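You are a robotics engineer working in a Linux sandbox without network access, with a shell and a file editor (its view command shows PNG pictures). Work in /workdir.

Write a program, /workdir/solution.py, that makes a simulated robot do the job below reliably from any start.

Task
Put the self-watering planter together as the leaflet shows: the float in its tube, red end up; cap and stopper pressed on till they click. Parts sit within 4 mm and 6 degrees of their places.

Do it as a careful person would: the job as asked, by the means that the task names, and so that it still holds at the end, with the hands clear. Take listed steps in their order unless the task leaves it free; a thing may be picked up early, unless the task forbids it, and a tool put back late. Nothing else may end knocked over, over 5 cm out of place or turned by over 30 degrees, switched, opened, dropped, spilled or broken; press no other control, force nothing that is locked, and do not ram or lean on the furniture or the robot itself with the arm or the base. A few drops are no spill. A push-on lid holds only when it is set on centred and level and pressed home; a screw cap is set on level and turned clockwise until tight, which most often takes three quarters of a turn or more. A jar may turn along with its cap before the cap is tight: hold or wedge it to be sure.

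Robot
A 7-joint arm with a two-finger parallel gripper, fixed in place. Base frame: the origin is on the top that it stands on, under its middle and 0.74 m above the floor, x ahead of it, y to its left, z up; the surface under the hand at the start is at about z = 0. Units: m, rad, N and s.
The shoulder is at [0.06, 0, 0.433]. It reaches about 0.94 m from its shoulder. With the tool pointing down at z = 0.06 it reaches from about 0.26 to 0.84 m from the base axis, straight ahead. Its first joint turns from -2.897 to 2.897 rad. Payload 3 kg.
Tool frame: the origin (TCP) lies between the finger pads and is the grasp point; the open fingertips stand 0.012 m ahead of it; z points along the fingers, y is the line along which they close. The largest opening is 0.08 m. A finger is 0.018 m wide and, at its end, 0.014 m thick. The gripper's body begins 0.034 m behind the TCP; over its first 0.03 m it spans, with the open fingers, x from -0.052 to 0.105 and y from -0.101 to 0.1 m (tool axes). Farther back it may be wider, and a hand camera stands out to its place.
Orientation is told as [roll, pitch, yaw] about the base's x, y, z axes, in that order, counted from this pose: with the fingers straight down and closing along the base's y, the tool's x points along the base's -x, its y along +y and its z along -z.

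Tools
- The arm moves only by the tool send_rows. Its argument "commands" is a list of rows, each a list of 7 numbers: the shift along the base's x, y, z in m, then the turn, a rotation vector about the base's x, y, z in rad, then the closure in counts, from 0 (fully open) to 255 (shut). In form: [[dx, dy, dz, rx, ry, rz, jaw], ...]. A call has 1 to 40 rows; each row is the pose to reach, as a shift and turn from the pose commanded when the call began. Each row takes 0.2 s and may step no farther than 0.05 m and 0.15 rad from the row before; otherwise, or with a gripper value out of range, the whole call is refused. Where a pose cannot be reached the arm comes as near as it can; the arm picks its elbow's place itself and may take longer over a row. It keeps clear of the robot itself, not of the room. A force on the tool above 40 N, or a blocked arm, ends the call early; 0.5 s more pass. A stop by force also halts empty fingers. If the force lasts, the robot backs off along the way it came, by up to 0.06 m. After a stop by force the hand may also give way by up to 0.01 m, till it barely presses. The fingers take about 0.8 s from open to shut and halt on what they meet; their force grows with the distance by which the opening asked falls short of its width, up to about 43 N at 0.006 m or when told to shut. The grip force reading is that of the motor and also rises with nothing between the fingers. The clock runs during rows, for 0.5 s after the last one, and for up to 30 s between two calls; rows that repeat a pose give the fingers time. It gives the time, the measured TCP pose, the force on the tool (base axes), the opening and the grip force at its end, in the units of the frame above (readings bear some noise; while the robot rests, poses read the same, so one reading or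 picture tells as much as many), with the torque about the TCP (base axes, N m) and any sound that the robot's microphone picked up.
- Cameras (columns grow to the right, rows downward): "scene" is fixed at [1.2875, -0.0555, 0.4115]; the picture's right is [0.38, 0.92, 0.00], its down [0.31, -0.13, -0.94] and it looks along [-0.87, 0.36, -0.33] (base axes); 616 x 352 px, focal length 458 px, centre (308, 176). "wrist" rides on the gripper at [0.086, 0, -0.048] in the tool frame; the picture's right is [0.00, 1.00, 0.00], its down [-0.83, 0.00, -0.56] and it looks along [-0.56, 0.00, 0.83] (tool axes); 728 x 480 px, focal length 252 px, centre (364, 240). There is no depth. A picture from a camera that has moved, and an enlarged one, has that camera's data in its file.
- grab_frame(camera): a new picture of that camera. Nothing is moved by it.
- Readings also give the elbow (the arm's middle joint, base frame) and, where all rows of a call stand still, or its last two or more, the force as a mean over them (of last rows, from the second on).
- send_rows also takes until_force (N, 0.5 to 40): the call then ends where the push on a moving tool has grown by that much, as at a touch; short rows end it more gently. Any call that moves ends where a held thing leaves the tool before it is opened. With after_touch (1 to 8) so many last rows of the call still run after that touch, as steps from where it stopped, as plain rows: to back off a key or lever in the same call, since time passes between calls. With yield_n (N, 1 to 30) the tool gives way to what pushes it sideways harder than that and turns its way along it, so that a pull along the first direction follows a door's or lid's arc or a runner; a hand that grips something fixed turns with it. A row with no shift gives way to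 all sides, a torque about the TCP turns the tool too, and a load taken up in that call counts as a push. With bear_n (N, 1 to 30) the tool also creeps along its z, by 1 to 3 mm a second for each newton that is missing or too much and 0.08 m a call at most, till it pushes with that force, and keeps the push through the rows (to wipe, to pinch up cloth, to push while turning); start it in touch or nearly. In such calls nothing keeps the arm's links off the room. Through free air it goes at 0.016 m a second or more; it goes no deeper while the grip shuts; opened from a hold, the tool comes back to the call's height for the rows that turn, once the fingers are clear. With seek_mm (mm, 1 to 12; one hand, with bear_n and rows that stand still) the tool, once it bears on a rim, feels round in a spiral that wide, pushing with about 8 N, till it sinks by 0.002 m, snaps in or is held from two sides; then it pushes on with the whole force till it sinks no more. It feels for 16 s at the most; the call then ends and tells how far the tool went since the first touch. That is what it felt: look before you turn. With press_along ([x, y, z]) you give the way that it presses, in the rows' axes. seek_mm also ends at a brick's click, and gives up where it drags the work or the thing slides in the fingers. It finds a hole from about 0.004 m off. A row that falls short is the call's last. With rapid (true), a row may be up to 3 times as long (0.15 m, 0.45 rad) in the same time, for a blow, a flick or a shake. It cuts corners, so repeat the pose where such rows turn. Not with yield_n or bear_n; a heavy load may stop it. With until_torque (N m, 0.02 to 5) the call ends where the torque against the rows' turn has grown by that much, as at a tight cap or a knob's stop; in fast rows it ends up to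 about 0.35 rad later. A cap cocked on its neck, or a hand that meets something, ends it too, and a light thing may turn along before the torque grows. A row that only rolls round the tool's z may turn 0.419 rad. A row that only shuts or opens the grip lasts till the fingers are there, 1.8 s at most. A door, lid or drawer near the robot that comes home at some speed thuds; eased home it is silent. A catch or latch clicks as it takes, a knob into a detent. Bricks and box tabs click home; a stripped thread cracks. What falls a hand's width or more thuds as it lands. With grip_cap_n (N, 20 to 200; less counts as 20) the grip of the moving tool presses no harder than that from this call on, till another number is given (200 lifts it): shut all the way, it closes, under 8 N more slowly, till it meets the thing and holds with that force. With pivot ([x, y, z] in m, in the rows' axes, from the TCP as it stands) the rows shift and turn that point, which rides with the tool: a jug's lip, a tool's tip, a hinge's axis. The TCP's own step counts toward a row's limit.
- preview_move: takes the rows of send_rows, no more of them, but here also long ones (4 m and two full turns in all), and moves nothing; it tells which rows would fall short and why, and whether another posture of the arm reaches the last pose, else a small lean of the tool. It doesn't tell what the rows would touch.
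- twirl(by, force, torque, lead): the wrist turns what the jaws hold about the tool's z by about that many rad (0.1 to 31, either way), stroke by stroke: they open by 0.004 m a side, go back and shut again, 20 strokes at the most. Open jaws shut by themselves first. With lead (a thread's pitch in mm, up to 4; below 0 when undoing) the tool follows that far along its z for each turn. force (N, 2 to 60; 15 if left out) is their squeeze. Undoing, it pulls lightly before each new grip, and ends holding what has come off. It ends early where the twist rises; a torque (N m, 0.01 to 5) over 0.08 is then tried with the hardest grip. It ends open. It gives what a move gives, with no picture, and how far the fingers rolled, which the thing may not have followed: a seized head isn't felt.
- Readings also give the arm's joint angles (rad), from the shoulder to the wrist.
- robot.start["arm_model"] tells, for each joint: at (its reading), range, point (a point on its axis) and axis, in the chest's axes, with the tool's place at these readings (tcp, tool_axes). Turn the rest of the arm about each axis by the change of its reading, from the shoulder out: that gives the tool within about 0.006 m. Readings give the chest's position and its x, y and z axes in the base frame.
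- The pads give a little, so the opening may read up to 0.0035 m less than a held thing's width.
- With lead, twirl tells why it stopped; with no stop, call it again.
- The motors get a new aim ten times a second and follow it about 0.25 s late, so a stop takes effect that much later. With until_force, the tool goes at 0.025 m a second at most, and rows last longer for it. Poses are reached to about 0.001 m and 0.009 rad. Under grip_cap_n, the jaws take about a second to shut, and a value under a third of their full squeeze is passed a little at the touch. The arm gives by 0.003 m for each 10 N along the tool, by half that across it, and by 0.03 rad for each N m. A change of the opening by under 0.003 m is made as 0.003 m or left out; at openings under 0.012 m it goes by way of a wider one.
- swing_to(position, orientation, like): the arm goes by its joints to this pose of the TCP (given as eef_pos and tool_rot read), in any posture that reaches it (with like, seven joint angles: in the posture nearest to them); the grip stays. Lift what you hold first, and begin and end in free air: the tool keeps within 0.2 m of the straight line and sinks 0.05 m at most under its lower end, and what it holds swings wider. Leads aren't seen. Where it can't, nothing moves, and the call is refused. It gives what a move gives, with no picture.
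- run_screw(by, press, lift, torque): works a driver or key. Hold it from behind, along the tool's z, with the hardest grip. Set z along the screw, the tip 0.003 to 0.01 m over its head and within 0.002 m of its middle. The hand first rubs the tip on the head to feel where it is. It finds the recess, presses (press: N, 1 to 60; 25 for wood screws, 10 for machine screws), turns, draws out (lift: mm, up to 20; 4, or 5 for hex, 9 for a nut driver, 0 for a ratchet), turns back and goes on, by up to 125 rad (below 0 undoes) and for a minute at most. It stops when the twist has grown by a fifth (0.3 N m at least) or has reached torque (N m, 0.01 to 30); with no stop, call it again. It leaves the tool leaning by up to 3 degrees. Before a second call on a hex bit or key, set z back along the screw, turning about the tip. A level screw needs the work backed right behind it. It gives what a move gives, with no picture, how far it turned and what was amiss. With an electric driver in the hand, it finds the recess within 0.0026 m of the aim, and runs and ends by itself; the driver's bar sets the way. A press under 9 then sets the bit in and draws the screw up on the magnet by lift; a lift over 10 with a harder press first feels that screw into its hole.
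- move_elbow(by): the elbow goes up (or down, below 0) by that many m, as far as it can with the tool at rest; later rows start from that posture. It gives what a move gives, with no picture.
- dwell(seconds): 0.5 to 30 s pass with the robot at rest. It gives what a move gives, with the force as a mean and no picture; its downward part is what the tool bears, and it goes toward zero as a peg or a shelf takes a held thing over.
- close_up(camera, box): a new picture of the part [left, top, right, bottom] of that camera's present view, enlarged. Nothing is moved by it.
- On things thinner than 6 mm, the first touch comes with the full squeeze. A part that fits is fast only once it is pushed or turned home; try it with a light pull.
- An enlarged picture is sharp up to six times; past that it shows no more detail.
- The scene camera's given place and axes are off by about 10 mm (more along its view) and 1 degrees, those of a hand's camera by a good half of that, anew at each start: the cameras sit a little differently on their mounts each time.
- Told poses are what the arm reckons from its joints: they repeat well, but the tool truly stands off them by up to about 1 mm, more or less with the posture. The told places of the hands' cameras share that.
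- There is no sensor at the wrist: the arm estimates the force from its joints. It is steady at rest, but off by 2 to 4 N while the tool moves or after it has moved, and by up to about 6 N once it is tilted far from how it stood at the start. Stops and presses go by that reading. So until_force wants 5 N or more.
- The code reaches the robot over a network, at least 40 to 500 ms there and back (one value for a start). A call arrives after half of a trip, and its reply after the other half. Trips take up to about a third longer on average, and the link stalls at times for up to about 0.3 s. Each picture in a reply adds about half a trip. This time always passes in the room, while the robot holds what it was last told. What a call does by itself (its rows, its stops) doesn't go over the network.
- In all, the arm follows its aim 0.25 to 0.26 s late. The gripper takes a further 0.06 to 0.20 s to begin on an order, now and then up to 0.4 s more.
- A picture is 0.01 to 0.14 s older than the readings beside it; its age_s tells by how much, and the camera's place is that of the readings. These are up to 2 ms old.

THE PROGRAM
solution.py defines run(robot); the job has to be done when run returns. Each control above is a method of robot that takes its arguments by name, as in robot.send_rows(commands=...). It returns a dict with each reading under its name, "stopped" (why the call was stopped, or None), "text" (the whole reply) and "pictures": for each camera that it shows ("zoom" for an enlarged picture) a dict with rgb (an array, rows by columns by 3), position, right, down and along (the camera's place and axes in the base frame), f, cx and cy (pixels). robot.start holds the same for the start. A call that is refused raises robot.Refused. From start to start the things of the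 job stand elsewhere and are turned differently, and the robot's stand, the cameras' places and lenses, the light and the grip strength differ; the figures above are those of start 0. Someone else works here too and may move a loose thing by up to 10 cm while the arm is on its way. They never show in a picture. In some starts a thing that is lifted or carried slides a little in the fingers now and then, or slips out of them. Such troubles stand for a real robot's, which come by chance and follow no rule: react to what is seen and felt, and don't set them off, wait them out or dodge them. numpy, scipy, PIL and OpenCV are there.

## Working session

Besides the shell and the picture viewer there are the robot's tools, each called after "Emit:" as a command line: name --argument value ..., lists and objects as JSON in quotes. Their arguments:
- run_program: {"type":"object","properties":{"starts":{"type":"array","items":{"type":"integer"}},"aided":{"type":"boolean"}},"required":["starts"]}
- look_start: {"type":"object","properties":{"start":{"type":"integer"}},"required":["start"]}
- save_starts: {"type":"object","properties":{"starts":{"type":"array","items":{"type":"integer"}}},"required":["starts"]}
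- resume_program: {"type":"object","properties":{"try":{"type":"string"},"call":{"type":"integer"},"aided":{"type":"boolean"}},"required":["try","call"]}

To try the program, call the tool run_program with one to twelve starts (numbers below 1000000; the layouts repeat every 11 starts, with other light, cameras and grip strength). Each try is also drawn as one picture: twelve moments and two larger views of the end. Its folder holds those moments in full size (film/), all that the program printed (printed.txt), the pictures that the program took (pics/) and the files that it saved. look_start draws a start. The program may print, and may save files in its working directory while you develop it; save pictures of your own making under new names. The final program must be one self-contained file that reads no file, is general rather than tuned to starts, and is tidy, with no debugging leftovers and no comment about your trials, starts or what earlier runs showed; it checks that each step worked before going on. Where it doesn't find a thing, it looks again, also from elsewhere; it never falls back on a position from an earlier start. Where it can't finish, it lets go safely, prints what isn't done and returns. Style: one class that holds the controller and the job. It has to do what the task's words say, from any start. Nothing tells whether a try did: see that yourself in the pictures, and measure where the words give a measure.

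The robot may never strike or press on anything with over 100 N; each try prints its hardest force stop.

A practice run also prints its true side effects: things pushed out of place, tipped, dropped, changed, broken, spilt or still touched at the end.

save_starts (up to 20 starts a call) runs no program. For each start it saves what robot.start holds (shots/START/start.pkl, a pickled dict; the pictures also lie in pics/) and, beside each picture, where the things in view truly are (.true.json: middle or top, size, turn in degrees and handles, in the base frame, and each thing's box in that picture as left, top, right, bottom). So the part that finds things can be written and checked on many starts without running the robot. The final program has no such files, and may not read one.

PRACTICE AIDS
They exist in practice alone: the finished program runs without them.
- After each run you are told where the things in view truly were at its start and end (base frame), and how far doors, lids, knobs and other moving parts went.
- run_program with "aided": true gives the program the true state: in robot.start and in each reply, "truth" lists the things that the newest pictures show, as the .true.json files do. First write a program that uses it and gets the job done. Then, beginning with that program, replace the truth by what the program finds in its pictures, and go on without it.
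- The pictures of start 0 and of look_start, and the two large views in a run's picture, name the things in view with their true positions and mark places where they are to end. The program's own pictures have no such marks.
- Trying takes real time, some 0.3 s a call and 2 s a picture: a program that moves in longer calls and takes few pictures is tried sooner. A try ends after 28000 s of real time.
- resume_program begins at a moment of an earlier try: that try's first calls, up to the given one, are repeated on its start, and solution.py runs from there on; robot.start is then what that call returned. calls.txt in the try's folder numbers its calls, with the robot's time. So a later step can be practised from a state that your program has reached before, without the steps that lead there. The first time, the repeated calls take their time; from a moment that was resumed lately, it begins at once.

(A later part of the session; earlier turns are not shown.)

```bash
cd /workdir; cat src/c_vision.py
```

```text
# ---------------------------------------------------------------- vision

# How much a pixel looks like a colour, from its log(red/green), log(blue/green) and brightness.
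COLOURS = {
    'teal': lambda r, b, v: ramp(r, -0.04, -0.2) * ramp(b, 0.33, 0.22) * ramp(b, -0.3, -0.18),
    'clay': lambda r, b, v: ramp(r + 0.35 * b, 0.05, 0.12) * ramp(r - b, 0.25, 0.5) * ramp(r, 0.85, 0.7),
    'wood': lambda r, b, v: ramp(r - b, 0.08, 0.2) * ramp(r, 0.3, 0.24) * ramp(r, -0.04, 0.02),
    'blue': lambda r, b, v: ramp(r, -0.2, -0.45) * ramp(b, 0.15, 0.3),
    'green': lambda r, b, v: ramp(r, -0.04, -0.16) * ramp(b, -0.1, -0.24),
    'red': lambda r, b, v: ramp(r, 0.5, 0.9),
    'pink': lambda r, b, v: ramp(r + b, 0.08, 0.25),
    'black': lambda r, b, v: ramp(v, 85, 45) * ramp(abs(r - b), 0.45, 0.2) * ramp(abs(r), 0.3, 0.15),
    'rubber': lambda r, b, v: ramp(v, 110, 70),
    'soil': lambda r, b, v: ramp(r + 0.35 * b, 0.09, 0.17) * ramp(r + b, -0.32, -0.16) * ramp(v, 115, 75),
    'neutral': lambda r, b, v: ramp(abs(r + 0.01), 0.06, 0.025) * ramp(abs(b - 0.025), 0.07, 0.035) * ramp(v, 60, 85),
    'smoke': lambda r, b, v: ramp(b - r, -0.2, 0.0) * ramp(b - r, 0.35, 0.22) * ramp(v, 45, 70),
}
HAZE = np.array([119, 132, 137])


def colour_cast(rgb):
    """The gains that make the nearly grey pixels of a picture grey."""
    pixels = rgb[::4, ::4].reshape(-1, 3) + 1.0
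    grey = pixels[(np.ptp(pixels, axis=1) < 0.22 * pixels.max(1)) & (pixels.min(1) > 70)]
    return 1 / np.median(grey / grey.mean(1, keepdims=True), axis=0)


def make_view(picture, gains, mount):
    """A picture with its camera; told is the camera's given frame, eye the corrected one."""
    axes = np.stack([picture['right'], picture['down'], picture['along']], 1)
    told = frame(picture['position'], Rotation.from_matrix(axes).as_matrix())
    exposure = np.clip(165 / np.percentile(picture['rgb'][::4, ::4].mean(-1), 85), 1, 2)
    height, width = picture['rgb'].shape[:2]
    return SimpleNamespace(rgb=(picture['rgb'] * gains * exposure).astype(np.float32), told=told, eye=told @ mount,
                           f=picture['f'], centre=np.array([picture['cx'], picture['cy']]) - 0.5, maps={},
                           grain=np.sqrt(max(1.0, picture['f'] / 252)), depth=np.full((height // 4, width // 4), 9.0))


def screened(view, bodies):
    """The view, knowing what the bodies (frame, boxes) hide from it."""
    rows, columns = view.depth.shape
    directions = rays(view, np.stack(np.meshgrid(np.arange(columns), np.arange(rows)), -1) * 4 + 1.5)
    depth = np.full(view.depth.shape, 9.0)
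    for place, boxes in bodies:
        start, along = local(place, view.eye[:3, 3]), directions @ place[:3, :3] + 1e-9
        for middle, half in boxes:
            a, b = (middle - half - start) / along, (middle + half - start) / along
            enter, leave = np.minimum(a, b).max(-1), np.maximum(a, b).min(-1)
            depth = np.minimum(depth, np.where((enter < leave) & (enter > 0), enter, 9.0))
    return SimpleNamespace(**{**vars(view), 'depth': np.minimum(view.depth, cv2.erode(depth, np.ones((3, 3))))})


def rays(view, pixels):
    slope = (pixels - view.centre) / view.f
    return np.concatenate([slope, np.ones_like(slope[..., :1])], -1) @ view.eye[:3, :3].T


def project(view, points):
    seen = local(view.eye, points)
    return view.centre + view.f * seen[..., :2] / np.maximum(seen[..., 2:], 0.005)


def in_sight(view, points):
    pixels, depth = project(view, points), local(view.eye, points)[..., 2]
    limit = np.array(view.rgb.shape[1::-1])
    cell = (np.clip(pixels, 0, limit - 1) // 4).astype(int)
    inside = ((pixels > 5) & (pixels < limit - 6)).all(-1)
    return inside & (depth > 0.02) & (depth < view.depth[cell[..., 1], cell[..., 0]])


def sample(image, pixels):
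    flat = pixels.reshape(-1, 2).astype(np.float32)
    padded = np.resize(flat, (len(flat) // 1024 + 1, 1024, 2))
    values = cv2.remap(image, padded, None, cv2.INTER_LINEAR, borderMode=cv2.BORDER_REPLICATE)
    return values.reshape(-1, *image.shape[2:])[:len(flat)].reshape(*pixels.shape[:-1], *image.shape[2:])


def likeness(view, colour):
    if not view.maps:
        smooth = view.maps['smooth'] = cv2.GaussianBlur(view.rgb, (0, 0), 0.6 * view.grain)
        log = np.log(smooth + 6)
        view.maps['tones'] = log[..., 0] - log[..., 1], log[..., 2] - log[..., 1], smooth.mean(-1)
    if colour not in view.maps:
        view.maps[colour] = COLOURS[colour](*view.maps['tones']).astype(np.float32)
    return view.maps[colour]


def veiled(inside, outside):
    """How much colours look like their neighbours seen through the clear tube."""
    seen, expected = (step - 0.7 * step.mean(-1, keepdims=True) for step in (inside - outside, 0.55 * (HAZE - outside)))
    return np.maximum(2 * (seen * expected).sum(-1) / (norm(seen) ** 2 + norm(expected) ** 2 + 10), 0)


def blinded(view, colours, things):
    """The view, blind to these colours where they belong to the things, given as (looks, place)."""
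    for looks, place in things:
        for solid, colour in looks.solids:
            if colour in colours:
                hull = cv2.convexHull(project(view, apply(place, solid)).round().astype(np.int32))
                cv2.polylines(cv2.fillConvexPoly(likeness(view, colour), hull, 0), [hull], True, 0, 3)
    return view


def polygon_sides(polygon):
    """Length and outward normal of each side."""
    sides = np.roll(polygon, -1, 0) - polygon
    lengths = norm(sides) + 1e-9
    normals = sides[:, ::-1] * [1, -1] / lengths[:, None]
    return lengths, normals * np.sign(((polygon - polygon.mean(0)) * normals).sum())


def within(polygon, pixels):
    return ((pixels[:, None] - polygon) * polygon_sides(polygon)[1]).sum(-1).max(1) < 0.5


def outline(view, looks, place, count=140):
    """A silhouette as far as it is in sight: its points, their outward normals in the picture and their colours."""
    loops = []
    for solid, colour in looks.solids:
        points = apply(place, solid)
        hull = cv2.convexHull(project(view, points).astype(np.float32), returnPoints=False)[:, 0]
        loops.append((points[hull], colour, None))
    covers = [project(view, loop[0]) for loop in loops]
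    for rims in looks.holes:
        for rim, other in (rims, rims[::-1]):
            loops.append((apply(place, rim), looks.colour, project(view, apply(place, other))))
    spacing = sum(polygon_sides(cover)[0].sum() for cover in covers) / count
    out = []
    for index, (loop, colour, opening) in enumerate(loops):
        lengths, normals = polygon_sides(project(view, loop))
        ends = np.cumsum(lengths)
        along = np.arange(spacing / 2, ends[-1], spacing)
        side = np.searchsorted(ends, along)
        share = ((ends[side] - along) / lengths[side])[:, None]
        points, normals = loop[side] * share + np.roll(loop, -1, 0)[side] * (1 - share), normals[side]
        pixels, keep = project(view, points), np.ones(len(side), bool)
        for other, cover in enumerate(covers):
            if other != (index if opening is None else 0) and loops[other][1] not in ('clear', 'glass'):
                keep &= ~within(cover, pixels)
        if opening is not None:
            keep, normals = keep & within(opening, pixels), -normals
        if looks.sunk and index == 0:
            keep &= ((project(view, points + 0.007 * UP) - pixels) * normals).sum(1) > 0
        out.append((points[keep], normals[keep], np.full(keep.sum(), colour)))
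    points, normals, colours = (np.concatenate(column) for column in zip(*out))
    seen = in_sight(view, points)
    return SimpleNamespace(points=points[seen], normals=normals[seen], colours=colours[seen],
                           share=seen.sum() / max(len(seen), 1))


def find_edges(view, line, reach):
    """How far (pixels) the picture's edge lies from each point of an outline, up to reach (m); nan where none shows."""
    pitch = view.grain / 2
    steps = int(max(reach * view.f / np.median(local(view.eye, line.points)[:, 2]) / pitch, 3)) + 6
    offsets = np.arange(-steps, steps + 1) * pitch
    pixels = project(view, line.points)[:, None] + offsets[:, None] * line.normals[:, None]
    sideways = 3 * pitch * line.normals[:, None, ::-1] * [1, -1]
    profile = sum(sample(view.rgb, pixels + k * sideways) for k in (-1, 0, 1)) / 3
    slope = norm(profile[:, 8:-4] - profile[:, 4:-8])
    change = np.ones_like(slope)
    for colour in set(line.colours) & COLOURS.keys():
        like = sample(likeness(view, colour), pixels[line.colours == colour])
        change[line.colours == colour] = (like[:, :-12] + like[:, 2:-10] - like[:, 12:] - like[:, 10:-2]) / 2
    glass = line.colours == 'glass'
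    change[glass] = veiled(profile[glass, :-12], profile[glass, 12:]) - 0.2
    offsets = offsets[6:-6]
    peak = np.zeros(slope.shape, bool)
    peak[:, 1:-1] = (slope[:, 1:-1] >= slope[:, :-2]) & (slope[:, 1:-1] > slope[:, 2:])
    merit = (peak & (change > 0.3) & (slope > 7)) * change * np.sqrt(slope) * (1 - 0.5 * abs(offsets) / offsets[-1])
    rows, best = np.arange(len(slope)), np.clip(merit.argmax(1), 1, len(offsets) - 2)
    before, at, after = (slope[rows, best + k] for k in (-1, 0, 1))
    fine = 0.5 * (before - after) / np.minimum(before - 2 * at + after, -1e-6)
    return np.where(merit.max(1) > 0, offsets[best] + pitch * fine, np.nan)


def support(view, looks, place):
    """The share of a silhouette that the picture bears out; it counts less where little of it is in sight."""
    line = outline(view, looks, place)
    own = line.colours != 'clear'
    if own.sum() < 12:
        return 0.0
    slack = max(view.grain, 0.001 * view.f / local(view.eye, place[:3, 3])[2])
    return np.mean(abs(find_edges(view, line, 0.0012)[own]) < slack) * min(1, line.share / 0.6)


def edge_terms(view, looks, place, reach):
    """Misfits of an outline, the points they belong to, and how a shift of each point changes its misfit."""
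    line = outline(view, looks, place)
    if len(line.points) < 10:
        return np.zeros(0), np.zeros((0, 3)), np.zeros((0, 3))
    misfit = find_edges(view, line, reach)
    found = np.isfinite(misfit)
    seen, normals = local(view.eye, line.points[found]), line.normals[found]
    gradient = np.c_[normals, -(normals * seen[:, :2]).sum(1) / seen[:, 2]] * view.f / seen[:, 2:]
    return misfit[found] / view.grain, line.points[found], gradient @ view.eye[:3, :3].T / view.grain


def motion_terms(points, gradient, pivot):
    gradient = gradient @ pivot[:3, :3]
    return np.c_[gradient, np.cross(local(pivot, points), gradient)]


def nudged(place, pivot, step):
    return pivot @ frame(step[:3], turn(step[3:])) @ np.linalg.inv(pivot) @ place


def robust_step(terms, misfit, give, moved, scale):
    """One reweighted least-squares step; give is how far each unknown is expected to stray from where it began."""
    terms, step = terms * give, np.zeros(len(give))
    for _ in range(5):
        weighted = terms.T / (1 + ((misfit - terms @ step) / scale) ** 2)
        step = np.linalg.solve(weighted @ terms + np.eye(len(give)), weighted @ misfit - moved / (give + 1e-12))
    return step * give


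def align(views, looks, place, give, reach=0.004, pivot=None):
    """Moves a silhouette onto the edges in the views, by shifts and turns in the pivot's frame."""
    pivot = upright(*apply(place, looks.middle)) if pivot is None else pivot
    if looks.name != 'seedling':
        return pulled(views, looks, place, give, reach, pivot)
    fits = (pulled(views, looks, place @ upright(0, 0, 0, flip), give, reach, pivot) for flip in (0, np.pi))
    return max(fits, key=lambda fit: sum(support(view, looks, fit) for view in views))


def pulled(views, looks, place, give, reach, pivot):
    give, moved = np.array(give, float), np.zeros(6)
    for share in (1, 0.7, 0.4, 0.2, 0.1):
        terms = [edge_terms(view, looks, place, reach * share) for view in views]
        misfit, points, gradient = map(np.concatenate, zip(*terms))
        if len(misfit) > 10:
            step = robust_step(motion_terms(points, gradient, pivot), misfit, give, moved,
                               max(0.4, np.median(abs(misfit))))
            place, moved = nudged(place, pivot, step), moved + step
    return place


def contrast(view, looks, place, shifts=np.zeros((1, 3)), colours=None):
    """How much more a silhouette has its colours inside than outside, for each shift of it."""
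    line = outline(view, looks, place, 60)
    margin = 0.8 * search_step(looks) * line.normals @ view.eye[:3, :2].T
    total, seen = np.zeros(len(shifts)), np.zeros(len(shifts))
    for colour in set(line.colours) & (colours or COLOURS.keys()):
        like, own = likeness(view, colour), line.colours == colour
        points = shifts[:, None] + line.points[own]
        step = sample(like, project(view, points - margin[own])) - sample(like, project(view, points + margin[own]))
        visible = in_sight(view, points)
        total, seen = total + (step * visible).sum(1), seen + visible.sum(1)
    return total / np.maximum(seen, max(12, 0.6 * (line.colours == looks.colour).sum() / max(line.share, 0.01)))


def search_step(looks):
    return np.clip(np.sort(looks.size)[1] / 10, 0.002, 0.008)


def colour_scores(view, looks, rest, grid):
    """How well a part that lies so suits the picture's colours at each point of a grid."""
    inner = (0.8 * looks.solids[0][0] + 0.2 * looks.core)[::len(looks.solids[0][0]) // 12 + 1]
    filled = sample(likeness(view, looks.colour), project(view, grid[:, None] + apply(rest, inner))).mean(1)
    cells, scores = np.argsort(-filled)[:min((filled > 0.4).sum(), 5000)], np.zeros(len(grid))
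    tiles = np.unique(grid[cells] // max(0.08, looks.size[0]), axis=0, return_inverse=True)[1].ravel()
    for tile in np.unique(tiles):
        group = grid[cells[tiles == tile]]
        scores[cells[tiles == tile]] = contrast(view, looks, frame(group.mean(0)) @ rest, group - group.mean(0), {looks.colour})
    return scores


def glass_scores(view, looks, rest, grid):
    return glass_fill([view], looks, grid + apply(rest, looks.core), Rotation.from_matrix([rest[:3, :3]] * len(grid))) - 0.2


def matches(view, looks, rests, near, radius):
    """The few places whose silhouettes suit the picture best; rests are the ways to lie at x = y = 0."""
    score, step = (glass_scores, 0.004) if looks.colour == 'glass' else (colour_scores, search_step(looks))
    line = np.arange(-radius, radius + step, step)
    grid = np.stack(np.meshgrid(near[0] + line, near[1] + line, [0.0]), -1).reshape(-1, 3)
    grid = grid[(abs(project(view, grid + rests[0][2, 3] * UP) - view.centre) < 1.3 * view.centre).all(1)]
    scores, best = np.array([score(view, looks, rest, grid) for rest in rests if len(grid)]), []
    while len(best) < 5 and scores.max(initial=0) > 0.25:
        index, cell = np.unravel_index(scores.argmax(), scores.shape)
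        best.append(frame(grid[cell]) @ rests[index])
        for row, rest in zip(scores, rests):
            row[norm(grid + apply(rest, looks.core) - apply(best[-1], looks.core)) < 6 * step] = 0
    return best


def settled(view, looks, place, level):
    """A place moved along the line of sight till its origin is at that level."""
    ray = apply(place, looks.core) - view.eye[:3, 3]
    return frame(ray * (level - place[2, 3]) / ray[2]) @ place


def right_way(views, looks, place):
    """The place, turned end for end or upside down where the part's holes or its mouth tell so."""
    if looks.holes:
        return max((place, place @ upright(0, 0, 0, np.pi)),
                   key=lambda option: sum(contrast(view, looks, option)[0] for view in views))
    if looks is CAP:
        flipped = place @ frame(2 * looks.middle, turn([0, np.pi, 0]))
        facing, averted = sorted((place, flipped), key=lambda option: local(option, views[-1].eye[:3, 3])[2])
        return facing if support(views[-1], CAP_MOUTH, facing) > 0.5 else averted
    return place


def detect(view, looks, rests, near, radius, ground=lambda point: 0.0):
    """(support, place) of whatever resembles a part, the best first; ground gives the level under a point."""
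    found = []
    for place in matches(view, looks, [frame(ground(near) * UP) @ rest for rest in rests], near, radius):
        place = settled(view, looks, place, place[2, 3] + ground(place[:3, 3]) - ground(near))
        if looks.symmetry and looks.size[0] < 1.2 * looks.size[1]:
            place = max((place @ upright(0, 0, 0, spin) for spin in np.arange(12) * np.pi / 12),
                        key=lambda spun: contrast(view, looks, spun)[0])
        give = (0.01, 0.01, 0.008 * (looks.size[0] > 0.1), 0, 0, 0.2 if looks.symmetry or tilt(place) > 0.5 else 0)
        place = align([view], looks, place, give, max(0.004, 0.04 * looks.size[0]))
        if looks.holes:
            place = align([view], looks, right_way([view], looks, place), give)
        found.append((support(view, looks, place), place))
    return sorted(found, key=lambda entry: -entry[0])


def fill(views, looks, middles, turns):
    """How well a part fills its colours in the views, for many places of its first solid's middle and many turns."""
    total, core = 0, looks.core
    for index, (solid, colour) in enumerate(looks.solids):
        if colour in COLOURS:
            skin = solid[::len(solid) // 24 | 1] - solid.mean(0)
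            outward = skin / np.maximum(np.ptp(solid, axis=0), 0.01)
            outward *= search_step(looks) / norm(outward)[:, None]
            points = np.vstack([0.5 * skin, skin - 0.7 * outward, skin + 1.5 * outward]) + solid.mean(0) - core
            points = middles[:, None] + points @ turns.as_matrix().transpose(0, 2, 1)
            weights = np.repeat([0.4, 1, -0.7], len(skin)) / len(skin) * (0.4 if index else 1)
            for view in views:
                total += np.where(in_sight(view, points), sample(likeness(view, colour), project(view, points)), 0.4) @ weights
    return total


def glass_fill(views, looks, middles, turns):
    """The same for the clear tube: by the veil inside its outline, and by its opaque collar."""
    axes, total = turns.apply(UP), 0
    radius, length = looks.size[1:] / 2
    angles = np.r_[np.tile([1.57, -1.57], 8), -0.6, 0, 0.6, 2.54, 3.14, 3.74][:, None]
    stations = np.r_[np.repeat([-0.85, -0.65, -0.45, -0.2, 0.3, 0.48, 0.66, 0.85], 2), 1, 1, 1, -1, -1, -1][:, None]
    for view in views:
        sight = unit(middles - view.eye[:3, 3])
        side = unit(np.cross(axes, sight))
        along, front = np.cross(sight, side), np.cross(axes, side)
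        outward = np.cos(angles) * along[:, None] + np.sin(angles) * side[:, None]
        radial = unit(outward - (outward * axes[:, None]).sum(-1, keepdims=True) * axes[:, None])
        rim = middles[:, None] + length * stations * axes[:, None] + radius * radial
        inside, outside = (sample(likeness(view, 'smooth'), project(view, rim + step * outward)) for step in (-0.003, 0.002))
        total += np.where(in_sight(view, rim), veiled(inside, outside), 0.25).mean(1)
        band = np.cos(angles[-6:-3] * 1.7) * front[:, None] + np.sin(angles[-6:-3] * 1.7) * side[:, None]
        for level, reach, weight in ((0.004, 0.015, 0.3), (-0.004, radius, -0.1), (0.012, radius, -0.1)):
            points = (middles + level * axes)[:, None] + reach * band
            total += weight * sample(likeness(view, 'neutral'), project(view, points)).mean(1)
    return total


def snug(views, looks, hints):
    """The place in which a part best fills its colours, at any level and attitude near the hints' lines of sight."""
    rng, eye, starts = np.random.default_rng(0), views[0].eye[:3, 3], np.resize(hints, (12000, 4, 4))
    sights = starts[:, :3, :3] @ looks.core + starts[:, :3, 3] - eye
    middles = eye + sights * (rng.uniform(0.003, 0.12, (len(starts), 1)) - eye[2]) / sights[:, 2:]
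    turns = Rotation.from_matrix(starts[:, :3, :3])
    for kept in np.geomspace(600, 50, 14).astype(int):
        count = len(middles)
        sizes = 10 ** rng.uniform(-1.5, 0, (2, count, 1)) * (np.arange(count) > kept)[:, None]
        middles = middles + sizes[0] * rng.normal(0, 4 * search_step(looks), (count, 3))
        turns = Rotation.from_rotvec(sizes[1] * rng.normal(0, 0.4 if looks.holes else 2, (count, 3))) * turns
        scores = (glass_fill if looks.colour == 'glass' else fill)(views, looks, middles, turns)
        best = np.resize(np.argsort(-scores)[:kept], 2500)
        middles, turns = middles[best], turns[best]
    return frame(middles[0], turns[0].as_matrix()) @ frame(-looks.core)


def locate(views, looks, hints, ground):
    """(support, place) of a find that is fitted to several views: resting as a hint has it, or else freely.

    A place counts less where the part is upside down, or hasn't the ground right under it.
    """
    points, core = np.vstack([solid for solid, _ in looks.solids]), frame(looks.core)

    def quality(place):
        aloft = abs(apply(place, points)[:, 2].min() - ground(apply(place, looks.core)))
        doubt = 0.15 * ramp(aloft, 0.002, 0.007) + max(0, -place[2, 2]) * (0.2 if looks.middle[2] > 0.03 else 0.03)
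        return np.mean([support(view, looks, place) for view in views]) - doubt

    fits = [align(views, looks, place, (0.005, 0.005, 0, 0, 0, 0.1 * (looks.symmetry or tilt(place) > 0.5)), 0.006)
            for place in hints]
    rated, free = [(quality(place), place) for place in fits], snug(views, looks, hints)
    for flip in (0,) if looks.holes else (0, np.pi):
        start = free @ core @ frame(axes=turn([0, flip, 0])) @ np.linalg.inv(core)
        place = align(views, looks, start, (0.004, 0.004, 0.004, 0.1, 0.1, 0.1), 1.5 * search_step(looks))
        rated.append((quality(place) - 0.06, place))
    place = max(rated, key=lambda entry: entry[0])[1]
    return np.mean([support(view, looks, place) for view in views]), right_way(views, looks, place)


def pad_terms(view, reach):
    """The misfits of the open pads' tips and outer edges, and how a motion of the camera changes them."""
    bare = SimpleNamespace(**{**vars(view), 'depth': view.depth + 9})
    misfit, points, gradient = edge_terms(bare, OPEN_PADS, view.tool, reach)
    crisp = (abs(local(view.tool, points)) > PAD_CORNER - [-1, 1e-5, 1e-5]).any(1)
    return misfit[crisp], -motion_terms(points, gradient, view.eye)[crisp]


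def calibrate(sightings, mount):
    """Fits the camera's mount to the open fingers and to things, with their places; sightings are (thing, its views)."""
    give = np.concatenate([[0.005] * 3, [0.01] * 3] + [
        [0.01, 0.01, 0.0001, 0, 0, 0.05 if thing.part.symmetry else 0] for thing, _ in sightings])
    moved = np.zeros(len(give))
    for reach in (0.012, 0.008, 0.005, 0.003, 0.002, 0.001, 0.001):
        terms, misfits = [], []
        for index, (thing, views) in enumerate(sightings, 1):
            for view in views:
                view.eye = view.told @ mount
                misfit, points, gradient = edge_terms(view, thing.part, thing.place, reach)
                rows = np.zeros((len(misfit), len(give)))
                rows[:, :6] = -motion_terms(points, gradient, view.eye)
                rows[:, 6 * index:6 * index + 6] = motion_terms(points, gradient, thing.place)
                terms.append(rows)
                misfits.append(misfit)
        for misfit, rows in (pad_terms(view, reach) for view in sightings[0][1]):
            terms.append(np.pad(rows, ((0, 0), (0, len(give) - 6))))
            misfits.append(misfit)
        misfit = np.concatenate(misfits)
        step = robust_step(np.vstack(terms), misfit, give, moved, max(0.5, 1.5 * np.median(abs(misfit))))
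        moved += step
        mount = mount @ frame(step[:3], turn(step[3:6]))
        for (thing, _), own in zip(sightings, step[6:].reshape(-1, 6)):
            thing.place = nudged(thing.place, thing.place, own)
    return mount


def raised_points(first, second):
    """Points of textured things that stand above the table, from two views side by side."""
    greys = [np.clip(view.rgb.mean(-1), 0, 255).astype(np.uint8) for view in (first, second)]
    clear = [cv2.resize((view.depth > 8).astype(np.uint8), greys[0].shape[::-1]) for view in (first, second)]
    sift = cv2.SIFT_create(contrastThreshold=0.015, edgeThreshold=15)
    (spots_a, marks_a), (spots_b, marks_b) = map(sift.detectAndCompute, greys, clear)
    if min(len(spots_a), len(spots_b)) < 2 or norm(second.eye[:3, 3] - first.eye[:3, 3]) < 0.03:
        return np.zeros((0, 3))
    pairs = [a for a, b in cv2.BFMatcher().knnMatch(marks_a, marks_b, k=2) if a.distance < 0.75 * b.distance]
    ray_a = rays(first, np.reshape([spots_a[pair.queryIdx].pt for pair in pairs], (-1, 2)))
    ray_b = rays(second, np.reshape([spots_b[pair.trainIdx].pt for pair in pairs], (-1, 2)))
    base, across = second.eye[:3, 3] - first.eye[:3, 3], np.cross(ray_a, ray_b)
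    depth = (np.cross(base, ray_b) * across).sum(1) / (norm(across) ** 2 + 1e-12)
    miss = abs(across @ base) / (norm(across) + 1e-12)
    points = first.eye[:3, 3] + depth[:, None] * ray_a
    points = points[(depth > 0.1) & (depth < 0.7) & (miss < 0.006 * depth) & (points[:, 2] > 0.02)]
    return points[cKDTree(points).query_ball_point(points, 0.03, return_length=True) > 3]
```

```bash
cd /workdir; sed -n 1,460p src/d_job.py
```

```text
# ---------------------------------------------------------------- the job

POSE_SCALE = np.array([1, 1, 1, 0.15, 0.15, 0.15])
LEAST_RELEASE_COST = 1.0
FEELING_SPOTS = np.vstack([np.zeros(3), ring(0.0017, 0, count=6), ring(0.0033, 0, count=12)])


def thing(number, kind):
    """place is where it was last known to be; carrier is what it is built into."""
    return SimpleNamespace(number=number, part=kind, place=None, carrier=None, missing=True)


def seat(kind, carrier, offset, depth=0.0, drop=(0, 0), clicks=False, rest=np.eye(4)):
    """Where a part goes in its carrier's frame, how deep it goes in, and from how far above it may be let go.

    Without a carrier it is a place on the table, where the part is to lie as rest tells.
    """
    return SimpleNamespace(part=kind, carrier=carrier, offset=frame(offset), depth=depth, drop=drop, clicks=clicks,
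                           rest=rest)


def seat_place(target, spin=0.0):
    place = target.offset @ upright(0, 0, 0, spin) @ target.rest
    return target.carrier.place @ place if target.carrier else place


def askew(place, target):
    """How far a part at a place is turned in its seat."""
    symmetry = target.carrier and target.part.symmetry
    return wrap(heading(place) - heading(seat_place(target)), symmetry) if symmetry else 0.0


class PlanterAssembler:
    def __init__(self, robot):
        self.robot = robot
        self.reading = robot.start
        self.pose = self.measured_pose(None)
        self.jaw = 0.0
        self.clicked = False
        picture = robot.start['pictures']['wrist']
        self.gains = colour_cast(picture['rgb'])
        self.mount = np.eye(4)
        self.camera = np.linalg.inv(tool_frame(self.pose)) @ make_view(picture, 1, self.mount).told
        self.things = [thing(*entry) for entry in enumerate((TROUGH, DECK, STOPPER, CAP, FLOAT, BOARD, TUBE,
                                                             BASKET, BASKET, SEEDLING, SEEDLING))]
        self.trough, self.deck, self.stopper, self.cap, self.float, self.board, self.tube = self.things[:7]
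        self.clutter = np.zeros((0, 3))
        self.row = np.eye(4)
        self.bumps = []
        self.lowest = 0.0
        self.held = None
        self.grasp = None
        self.width = None

    # ------------------------------------------------------------ moving

    def measured_pose(self, yaw):
        return pose_of(tool_frame(np.r_[self.reading['eef_pos'], self.reading['tool_rot'][::-1]]), yaw)

    def rows_to(self, poses):
        start, rows, before = tool_frame(self.pose), [], np.zeros(3)
        for tool in map(tool_frame, poses):
            rotvec = Rotation.from_matrix(tool[:3, :3] @ start[:3, :3].T).as_rotvec()
            laps = [rotvec * (1 + lap * 2 * np.pi / (norm(rotvec) + 1e-9)) for lap in (0, -1, 1)]
            before = min(laps, key=lambda option: norm(option - before))
            rows.append([float(value) for value in (*(tool[:3, 3] - start[:3, 3]), *before, self.jaw)])
        return rows

    def send(self, poses, **options):
        """One call of rows; True where the hand got to the last pose, with its load if it had one."""
        self.reading = self.robot.send_rows(commands=self.rows_to(poses), **options)
        self.clicked |= any(sound in str(self.reading.get('heard')) for sound in ('snap', 'click'))
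        self.pose = self.measured_pose(self.pose[3])
        arrived = not self.reading['stopped'] and norm((self.pose - poses[-1]) * POSE_SCALE) < 0.008
        if self.held and self.reading['finger_gap'] < 0.5 * self.width:
            self.held.place, self.held.missing, self.held = self.load_place(), True, None
            return False
        return arrived

    def move(self, poses, step=0.04, **options):
        """Goes through the poses, halting briefly at corners; False where it was stopped."""
        legs = [self.pose, *poses]
        rows = []
        for index, (a, b) in enumerate(itertools.pairwise(legs)):
            rows += spread([a, b], step, 0.12)
            ahead = (legs[index + 2] - b)[:3] if index + 2 < len(legs) else (a - b)[:3]
            if ahead @ (b - a)[:3] < 0.7 * norm(ahead) * norm((b - a)[:3]):
                rows.append(b)
        while rows:
            count = min(40, int((np.cumsum(abs(np.diff([self.pose, *rows], axis=0))[:, 3:].sum(1)) < 2.8).sum()))
            if not self.send(rows[:count], **options):
                return False
            rows = rows[count:]
        return True

    def follow(self, route):
        """Takes a route through free air; where the arm meets something, it backs off and shuns that place."""
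        path, load = spread([self.pose, *route], 0.01, 0.05), self.held
        if self.move(route, 0.02 if load else 0.045):
            return True
        if self.reading['stopped'] and self.held is load:
            index = int(np.argmin(norm((path - self.pose) * POSE_SCALE)))
            self.bumps.append(path[min(index + 2, len(path) - 1)])
            self.move([path[max(index - 6, 0)]], 0.02)
        return False

    def creep(self, pose, step, force):
        """Goes toward a pose till it touches something; a stop counts only once a second start gets no farther."""
        load = self.held
        for attempt in range(4):
            before = self.pose
            if self.move([before, pose], step, until_force=force) or self.held is not load:
                return
            if attempt and norm((self.pose - before)[:3]) < 0.002 or norm((self.pose - pose)[:3]) < 0.005:
                return

    def grip(self, opening):
        self.jaw = float(255 * (1 - min(opening, 0.08) / 0.08))
        self.send([self.pose])

    def in_reach(self, poses):
        try:
            return not self.robot.preview_move(commands=self.rows_to(poses)).get('would fall short')
        except self.robot.Refused:
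            return False

    def load_place(self):
        return tool_frame(self.pose) @ self.grasp

    # ------------------------------------------------------------ planning

    def strain(self, pose):
        """As strain, but out of bounds too where the wrist would touch something, or where the arm has met something."""
        wrist = balls([arm_joints(pose)[1]], WRIST_RADIUS)
        barred = norm(self.clutter - wrist[:, :3]).min(initial=wrist[0, 2]) < WRIST_RADIUS
        if wrist[0, 2] < 0.14 + WRIST_RADIUS:
            barred |= any(distance(item.place, item.part.bounds, wrist, 0.06) < 0 for item in self.things
                          if not item.missing and item is not self.held)
        return strain(pose, self.row) + 2 * (barred or any(norm((pose - bump) * POSE_SCALE) < 0.04 for bump in self.bumps))

    def obstacles(self, without=(), near=None):
        points = np.vstack([ROBOT_SKIN] + [apply(item.place, item.part.skin) for item in self.things
                                           if not item.missing and item not in (*without, self.held)])
        points = np.vstack([balls(points, 0.0), balls(self.clutter, 0.015)])
        return points if near is None else points[norm(points[:, :3] - near[:3]) < 0.33]

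    def bodies(self, opening, load=None):
        """load: (part, its frame in the tool's) of what the hand carries."""
        return hand_bodies(opening, self.camera) + ([(load[1], load[0].bounds)] if load else [])

    def ground(self, point):
        """The level of what lies under a point."""
        tops = [(self.board, 0.009)] + [(self.deck, 0.063)] * bool(self.deck.carrier)
        return max([0.0] + [level for item, level in tops if not item.missing
                            and (abs(local(item.place, point[:3])) < item.part.bounds[0, 1])[:2].all()])

    def routes(self, start, goal, opening, load=None, without=()):
        """Ways between two poses, up, round and down, that keep clear of everything."""
        obstacles, hand, loaded = self.obstacles(without), self.bodies(opening), self.bodies(opening, load)
        least, bound = max(goal[2], self.lowest), max(1, self.strain(start) + 0.1)
        base = max(start[2], least)
        above, below = np.arange(base, max(base, 0.4) + 0.01, 0.015 if load else 0.03), np.arange(least, base - 0.03, 0.03)
        ceiling = next((z for z in np.arange(start[2], 0.5, 0.02)
                        if self.strain(np.r_[start[:2], z + 0.02, start[3:]]) >= bound), np.inf)
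        for heights, (detour, straighten) in itertools.product((above, below), ((0, 0), (1, 0), (1, 1))):
            for height in heights:
                ends = [np.r_[pose[:2], height, pose[3:]] for pose in (start, goal)]
                middle = sweep(*(eased(end, straighten) for end in ends)) if detour else sweep(*ends)[1:-1]
                ends[0][2] = min(height, ceiling)
                level = [ends[0], *middle, ends[1]]
                legs = (([ends[0], *level], loaded, 0.012), ([start, ends[0]], loaded if height < base else hand, -0.001),
                        ([ends[1], goal], loaded, -0.001))
                if all(self.strain(pose) < bound and clearance(pose, bodies, obstacles) > room
                       for leg, bodies, room in legs for pose in spread(leg, 0.02, 0.15)):
                    yield [*level, goal]
                    break

    def route_to(self, goal, then=()):
        """A way to a pose after which the arm can also follow the poses in then, or None."""
        routes = self.routes(self.pose, goal, self.reading['finger_gap'], self.held and (self.held.part, self.grasp))
        return next((route for route in routes if self.in_reach([*route, *then])), None)

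    def approaches(self, pose, bodies, obstacles, floor=True):
        """(clearance, direction) of the better of two ways to leave a pose: straight up, or back along the fingers."""
        least = clearance(pose, bodies, obstacles, 0.012, floor)
        if least < 0.001:
            return least, UP
        ways = []
        for way in (UP, -tool_frame(pose)[:3, 2]):
            ways.append((min(least, *(clearance(shifted(pose, way * back), bodies, obstacles, 0.012)
                                      for back in (0.012, 0.026, 0.04, 0.055, 0.07))), way))
            if ways[-1][0] > least - 0.001:
                break
        return max(ways, key=lambda entry: entry[0])

    def holds(self, item):
        """The ways to take a thing, each with a cost."""
        kind, found = item.part, []
        obstacles, others = (self.obstacles(without, item.place[:3, 3]) for without in ([], [item]))
        for hold in grips(kind, item.place, self.ground(apply(item.place, kind.middle))):
            effort = self.strain(hold.pose)
            for spare in (0.018, 0.009) if effort < 1 else ():
                opening = min(hold.span + spare, 0.08)
                room, way = self.approaches(hold.pose, self.bodies(opening), obstacles)
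                if room > 0.001:
                    room = clearance(hold.pose, self.bodies(opening), others, 0.012)
                    cost = (hold.cost + 3 * effort ** 2 + 30 * (0.018 - spare) + 0.012 / (room + 0.001)
                            + 0.1 * abs(hold.pose[3] - self.pose[3]))
                    found.append(SimpleNamespace(**{**vars(hold), 'cost': cost}, opening=opening, way=way, release=None,
                                                 hover=shifted(hold.pose, 0.055 * way)))
                    if room > 0.008:
                        break
        return found

    def releases(self, item, grasp, width, target, yaw):
        """The ways to put a thing that is held so into its seat, the cheapest first; yaw is the hand's before."""
        kind, found = item.part, []
        obstacles = self.obstacles([item], seat_place(target)[:3, 3])
        drops = np.linspace(*target.drop, min(int(np.ptp(target.drop) / 0.003), 6) + 1)
        for spin in np.arange(48) * np.pi / 24 if kind is not DECK or not target.carrier else [0]:
            place = seat_place(target, spin)
            home = pose_of(place @ np.linalg.inv(grasp))
            if abs(home[4:]).max() > 1.2 or self.strain(home) > 1:
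                continue
            if not target.carrier and distance(place, kind.bounds, obstacles) < 0.012:
                continue
            for drop, spare in itertools.product(drops, (0.018, 0.007) if kind is SEEDLING else (0.007,)):
                pose, bodies = shifted(home, drop * UP), self.bodies(width + spare)
                room = clearance(pose, bodies, obstacles, 0.012)
                if room > 0.0015:
                    own = [balls(apply(tool_frame(at) @ grasp, kind.skin), -0.001) for at in (pose, home)]
                    free, way = self.approaches(pose, bodies, np.vstack([obstacles, *own]))
                    if free > 0.001:
                        cost = (3 * self.strain(pose) ** 2 + 0.012 / (room + 0.001) + 100 * (drop - drops[0])
                                + 0.25 * abs(pose[3] - yaw) + 2 * (abs(askew(place, target)) > 0.1))
                        found.append(SimpleNamespace(pose=pose, way=way, spin=spin, drop=drop, opening=width + spare,
                                                     hover=shifted(home, (target.depth + 0.025) * UP), cost=cost))
                        break
        return sorted(found, key=lambda release: release.cost)

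    def way_out(self, item, hold):
        """Poses that lift a grasped thing, out from under the robot's plate if need be; or None."""
        pose = hold.pose
        if item.part is not DECK:
            return [shifted(pose, 0.035 * UP)]
        obstacles, loaded = self.obstacles([item], pose), self.bodies(hold.width, (item.part, hold.grasp))
        raised = shifted(pose, 0.014 * UP)
        if norm(self.trough.place[:2, 3] - pose[:2]) < 0.1:
            return [shifted(pose, 0.05 * UP)]
        for reach, swing, angle in itertools.product(np.arange(0, 0.13, 0.015), (0, -0.4, 0.4), np.arange(12) * np.pi / 6):
            out = raised + [reach * np.cos(angle), reach * np.sin(angle), 0, swing, 0, 0]
            lift = [raised, out, shifted(out, 0.085 * UP)]
            if all(self.strain(step) < 1 and clearance(step, loaded, obstacles) > room
                   for leg, room in ((lift[1:], 0.008), (lift[:2], 0.001)) for step in spread(leg, 0.015, 0.1)):
                return lift
        return None

    def plan(self, item, target, holds):
        """The cheapest hold with which the arm can take a thing to its seat, with the way there; or None."""
        holds, known, tries = [copy.copy(hold) for hold in holds], {}, 0
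        while holds and tries < 30:
            hold = min(holds, key=lambda option: option.cost)
            if hold.release is None:
                key = tuple(hold.grasp[:3].round(3).flat)
                if key not in known:
                    known[key] = self.releases(item, hold.grasp, hold.width, target, hold.pose[3])
                if known[key]:
                    hold.release = known[key][0]
                    hold.cost += hold.release.cost - LEAST_RELEASE_COST
                    continue
            else:
                tries, hold.target = tries + 1, target
                if self.complete(item, hold):
                    return hold
                for other in holds:
                    other.cost += 1.5 * (norm((other.pose - hold.pose)[3:5] * [1, 2]) < 0.3)
            holds = [other for other in holds if other is not hold]
        return None

    def complete(self, item, hold):
        """Finds the ways to a hold and from there to its release; False where the arm can't follow any."""
        hold.lift = self.way_out(item, hold)
        if hold.lift:
            onward = self.routes(hold.lift[-1], hold.release.hover, hold.width, (item.part, hold.grasp), [item])
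            for hold.route, carry in zip(self.routes(self.pose, hold.hover, hold.opening), itertools.cycle(onward)):
                if self.in_reach([*hold.route, hold.pose, *hold.lift, *carry, hold.release.pose]):
                    return True
        return False

    def plan_tow(self, hole):
        """A way to drag the lying deck by a hole to a free place, where the hand has room to take its neck; or None."""
        place, bodies, others = self.deck.place, self.bodies(0.08), self.obstacles([self.deck])
        goals = np.reshape([target.offset[:2, 3] for target in self.free_seats(self.deck)], (-1, 2))

        def judge(cell, path):
            where = apply(place, [hole, 0, 0])[:2] + 0.012 * cell[:2]
            pose = pose_of(tool_frame(hooked(*where, *0.12 * cell[2:])), path[-1].pose[3] if path else None)
            deck = towed(path[-1].deck if path else place, hole, where)
            if not 0.3 < abs(pose[5]) < 0.65 or self.strain(pose) > 0.9 or clearance(pose, bodies, others[:0]) < 0.001:
                return None
            room = clearance(pose, bodies, others, floor=False) if path else self.approaches(pose, bodies, others, False)[0]
            if room < 0.007 or distance(deck, DECK.bounds, others) < -0.006:
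                return None
            left = norm(goals - where).min(initial=9)
            return left - 2 * room, SimpleNamespace(pose=pose, deck=deck, done=left < 0.04)

        starts = list(itertools.product([0], [0], range(52), range(-3, 4), (-5, -4, -3, 3, 4, 5)))
        paths = (path for path in best_first(starts, judge, 15000) if path[-1].done and len(path) > 2)
        for path in itertools.islice(paths, 20):
            pose, *drag = (step.pose for step in path)
            (_, way), (room, back) = (self.approaches(at, bodies, others, False) for at in (pose, drag[-1]))
            route = room > 0.007 and self.route_to(shifted(pose, 0.055 * way), [pose, *drag[::5], drag[-1]])
            if route:
                return SimpleNamespace(pose=pose, hover=route[-1], route=route, lift=drag, way=back, opening=0.08,
                                       target=None, spot=[hole, 0, 0], end=path[-1].deck)
        return None

    def plan_shove(self, item):
        """A way to push a lying thing into the open with the shut fingers, along its axis if it can be; or None."""
        skin, bodies = apply(item.place, item.part.skin), self.bodies(0)
        everything, others = (self.obstacles(without, item.place[:3, 3]) for without in ([], [item]))
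        floor = self.ground(skin.mean(0))
        walls = others[others[:, 2] > floor + 0.005]
        around, tight = cKDTree(walls[:, :2]), min(distance(item.place, item.part.bounds, walls), 0) - 0.004
        ways = []
        for angle in np.arctan2(item.place[1, 2], item.place[0, 2]) + np.arange(12) * np.pi / 6:
            way, best = turn(angle * UP)[:, 0], (0, 0)
            for reach in np.arange(0.01, 0.13, 0.01):
                if distance(frame(reach * way) @ item.place, item.part.bounds, walls) < tight:
                    break
                room = np.quantile(around.query((skin + reach * way)[:, :2])[0], 0.8)
                far = max(0, norm((skin.mean(0) + reach * way - SHOULDER)[:2]) - 0.62)
                best = max(best, (0.3 + min(room, 0.09) - 0.1 * reach - far, reach))
            if best[1] > 0.015:
                ways.append((best[0] + 0.05 * abs(way @ item.place[:3, 2]) ** 4, best[1] + 0.006, way))
        for _, reach, way in sorted(ways, key=lambda entry: -entry[0]):
            options = []
            for angles in itertools.product(np.arange(24) * np.pi / 12, (0, 0.3, -0.3, 0.6), (0, 0.3, -0.3)):
                pose = pose_of(tool_frame(shoving(skin, way, floor, *angles)))
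                path = spread([pose, shifted(pose, reach * way)], 0.02, 1)
                if max(self.strain(pose), self.strain(path[-1])) < 1:
                    room, back = self.approaches(pose, bodies, everything)
                    if room > 0.001 and all(clearance(step, bodies, others, 0.012) > 0.001 for step in path):
                        options.append((self.strain(pose) + abs(pose[4:]).sum() + 0.005 / room, pose, path[-1], back))
            for _, pose, end, back in sorted(options, key=lambda option: option[0])[:10]:
                room, out = self.approaches(end, bodies, others)
                route = room > 0.001 and self.route_to(shifted(pose, 0.055 * back), [pose, end])
                if route:
                    return SimpleNamespace(pose=pose, hover=route[-1], route=route, lift=[end], way=out, opening=0,
                                           target=None, spot=item.part.middle, end=frame((reach - 0.006) * way) @ item.place)
        return None

    def plans(self, item, target):
        """Holds for a thing: to take it to its seat, if one is given, else to bring it to where it can be taken better."""
        holds, asides = self.holds(item), [] if item.carrier else self.free_seats(item)
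        if tilt(item.place) > 0.5:
            yield from (self.plan(item, aside, holds) for aside in asides if tilt(aside.rest) < 0.1)
        direct = target and self.plan(item, target, holds)
        if item is self.deck and item.place[2, 3] < 0.003 and not (direct and direct.cost < 7):
            yield from map(self.plan_tow, (GAUGE_HOLE, BASKET_HOLES[1]))
        yield direct
        yield from (self.plan(item, aside, holds) for aside in asides if tilt(item.place) < 0.5 or tilt(aside.rest) > 0.1)

    def hindrances(self, item):
        """The loose things that are in the way of a thing's grips, first those that bar the most."""
        loose = [other for other in self.things if other.part.stances and not other.carrier and not other.missing]
        fixed = self.obstacles(loose, item.place[:3, 3])
        holds = [(hold.pose, self.bodies(hold.span + 0.009))
                 for hold in grips(item.part, item.place, self.ground(apply(item.place, item.part.middle)))]
        holds = [hold for hold in holds if self.strain(hold[0]) < 1 and self.approaches(*hold, fixed)[0] > 0.001]
        counts = [sum(self.approaches(*hold, balls(apply(other.place, other.part.skin), 0.0))[0] < 0.002 for hold in holds)
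                  if other is not item and norm(other.place[:3, 3] - item.place[:3, 3]) < 0.2 else 0 for other in loose]
        return [loose[index] for index in np.argsort(counts)[::-1] if counts[index]]

    def free_seats(self, item):
        """Places on the bare table before the row to put a thing down: nearer to upright if it can be, else as it lay."""
        around = cKDTree(self.obstacles([item])[:, :2])
        middle = local(self.row, self.trough.place[:3, 3])[0]
        points = [apply(self.row, [middle + along, -0.19, 0]) for along in np.arange(-0.3, 0.5, 0.025)]
        points = sorted((point for point in points if around.query(point[:2])[0] > 0.085),
                        key=lambda point: abs(norm((point - SHOULDER)[:2]) - 0.47))
        points = points[:1] + [point for point in points if norm(point - points[0]) > 0.07][:1]
        rests = [np.eye(4)]
        if tilt(item.place) > 2.3:
            rests = [on_side(item.part, side) for side in (1, -1)] + [laid(item.part, angle) for angle in (1.9, -1.9)]
        if tilt(item.place) > 0.3:
            rests.append(grounded(item.part, canonical(item.part, item.place)[:3, :3]))
        return [seat(item.part, None, point, 0.01, (0, 0.009), rest=rest) for rest in rests for point in points]

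    # ------------------------------------------------------------ looking

    def look(self, around=None):
        """A picture of the wrist camera, enlarged to the given points if there are any."""
        tool = tool_frame(self.pose)
        if around is None:
            picture = self.robot.grab_frame(camera='wrist')['pictures']['wrist']
        else:
            whole = self.robot.start['pictures']['wrist']
            size = np.array(whole['rgb'].shape[1::-1])
            pixels = project(SimpleNamespace(eye=tool @ self.camera @ self.mount, f=whole['f'], centre=size / 2), around)
            low, high = np.clip(pixels.min(0) - 25, 0, size - 120), np.clip(pixels.max(0) + 25, 120, size)
            picture = self.robot.close_up(camera='wrist', box=[int(edge) for edge in (*low, *high)])['pictures']['zoom']
        view = make_view(picture, self.gains, self.mount)
        view.tool = tool
        return screened(view, [(tool, finger_boxes(self.reading['finger_gap'])), (np.eye(4), [MOUNTING_PLATE, POLE])])

    def hover_over(self, point, range_, yaw=None, lean=0.4):
        """Brings the camera to look at a point from about that far; that lean of the hand looks straight down."""
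        sight = self.camera[:3, :3] @ np.array([0, -0.2, 0.98])
        obstacles, options = self.obstacles(), []
        bodies = self.bodies(0.08, self.held and (self.held.part, self.grasp))
        for angles in itertools.product(np.arange(24) * np.pi / 12, (0.4, 0.2, 0.0, -0.2, -0.4, 0.6)):
            tool = tool_frame(np.array([0, 0, 0, *angles, 0]))
            tool[:3, 3] = point[:3] - apply(tool, self.camera[:3, 3] + range_ * sight)
            tool[2, 3] = max(tool[2, 3], self.lowest)
            pose = pose_of(tool)
            if self.strain(pose) < 0.8 and clearance(pose, bodies, obstacles, 0.04) > 0.03:
                turning = 0.25 * abs(pose[3] - self.pose[3]) if yaw is None else abs(wrap(pose[3] - yaw))
                options.append((2 * abs(pose[4] - lean) + self.strain(pose) + turning, pose))
        routes = (self.route_to(pose) for _, pose in sorted(options, key=lambda option: option[0])[:12])
        route = next(filter(None, routes), None)
        return route is not None and self.follow(route)

    def candidates(self, view, item, rests, near, radius):
        """(support, place) of what resembles a thing in a view and is no other thing, the best first."""
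        others = [other.place[:3, 3] for other in self.things
                  if other is not item and other.part is item.part and not other.missing]
        found = detect(view, item.part, rests, near, radius, self.ground if item.part.size[0] < 0.1 else lambda point: 0.0)
        return [(quality, place) for quality, place in found if all(norm(other - place[:3, 3]) > 0.025 for other in others)]

    def adopt(self, view, item, near, radius):
        """Searches a view for a standing thing that isn't where it was, or hasn't been seen yet."""
        kind = item.part
        for quality, place in self.candidates(view, item, standing(kind), near, radius)[:1]:
            if quality > kind.sure:
                item.place = settled(view, kind, place, self.ground(place[:3, 3]) if kind.size[0] < 0.1 else 0.0)
                item.missing = False
                return True
        return False

    def confirm(self, view, item):
        """Refines a loose thing's place; False where the view doesn't show it there."""
        spin = 0.1 if item.part.symmetry or tilt(item.place) > 0.5 else 0
        place = align([view], item.part, item.place, (0.005, 0.005, 0, 0, 0, spin))
        seen = support(view, item.part, place) > 0.6 * item.part.sure
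        if seen:
            item.place = place
        return seen

    def refresh(self, view):
        """Brings the places of the loose things in a view up to date; returns those that it shows."""
        shown = []
        for item in self.things:
            if item.place is None or item.carrier or item is self.held or item.part in (TROUGH, BOARD):
                continue
            if norm(item.place[:3, 3] - view.eye[:3, 3]) < 0.45 and outline(view, item.part, item.place).share > 0.4:
                if not item.missing and self.confirm(view, item):
                    shown.append(item)
```

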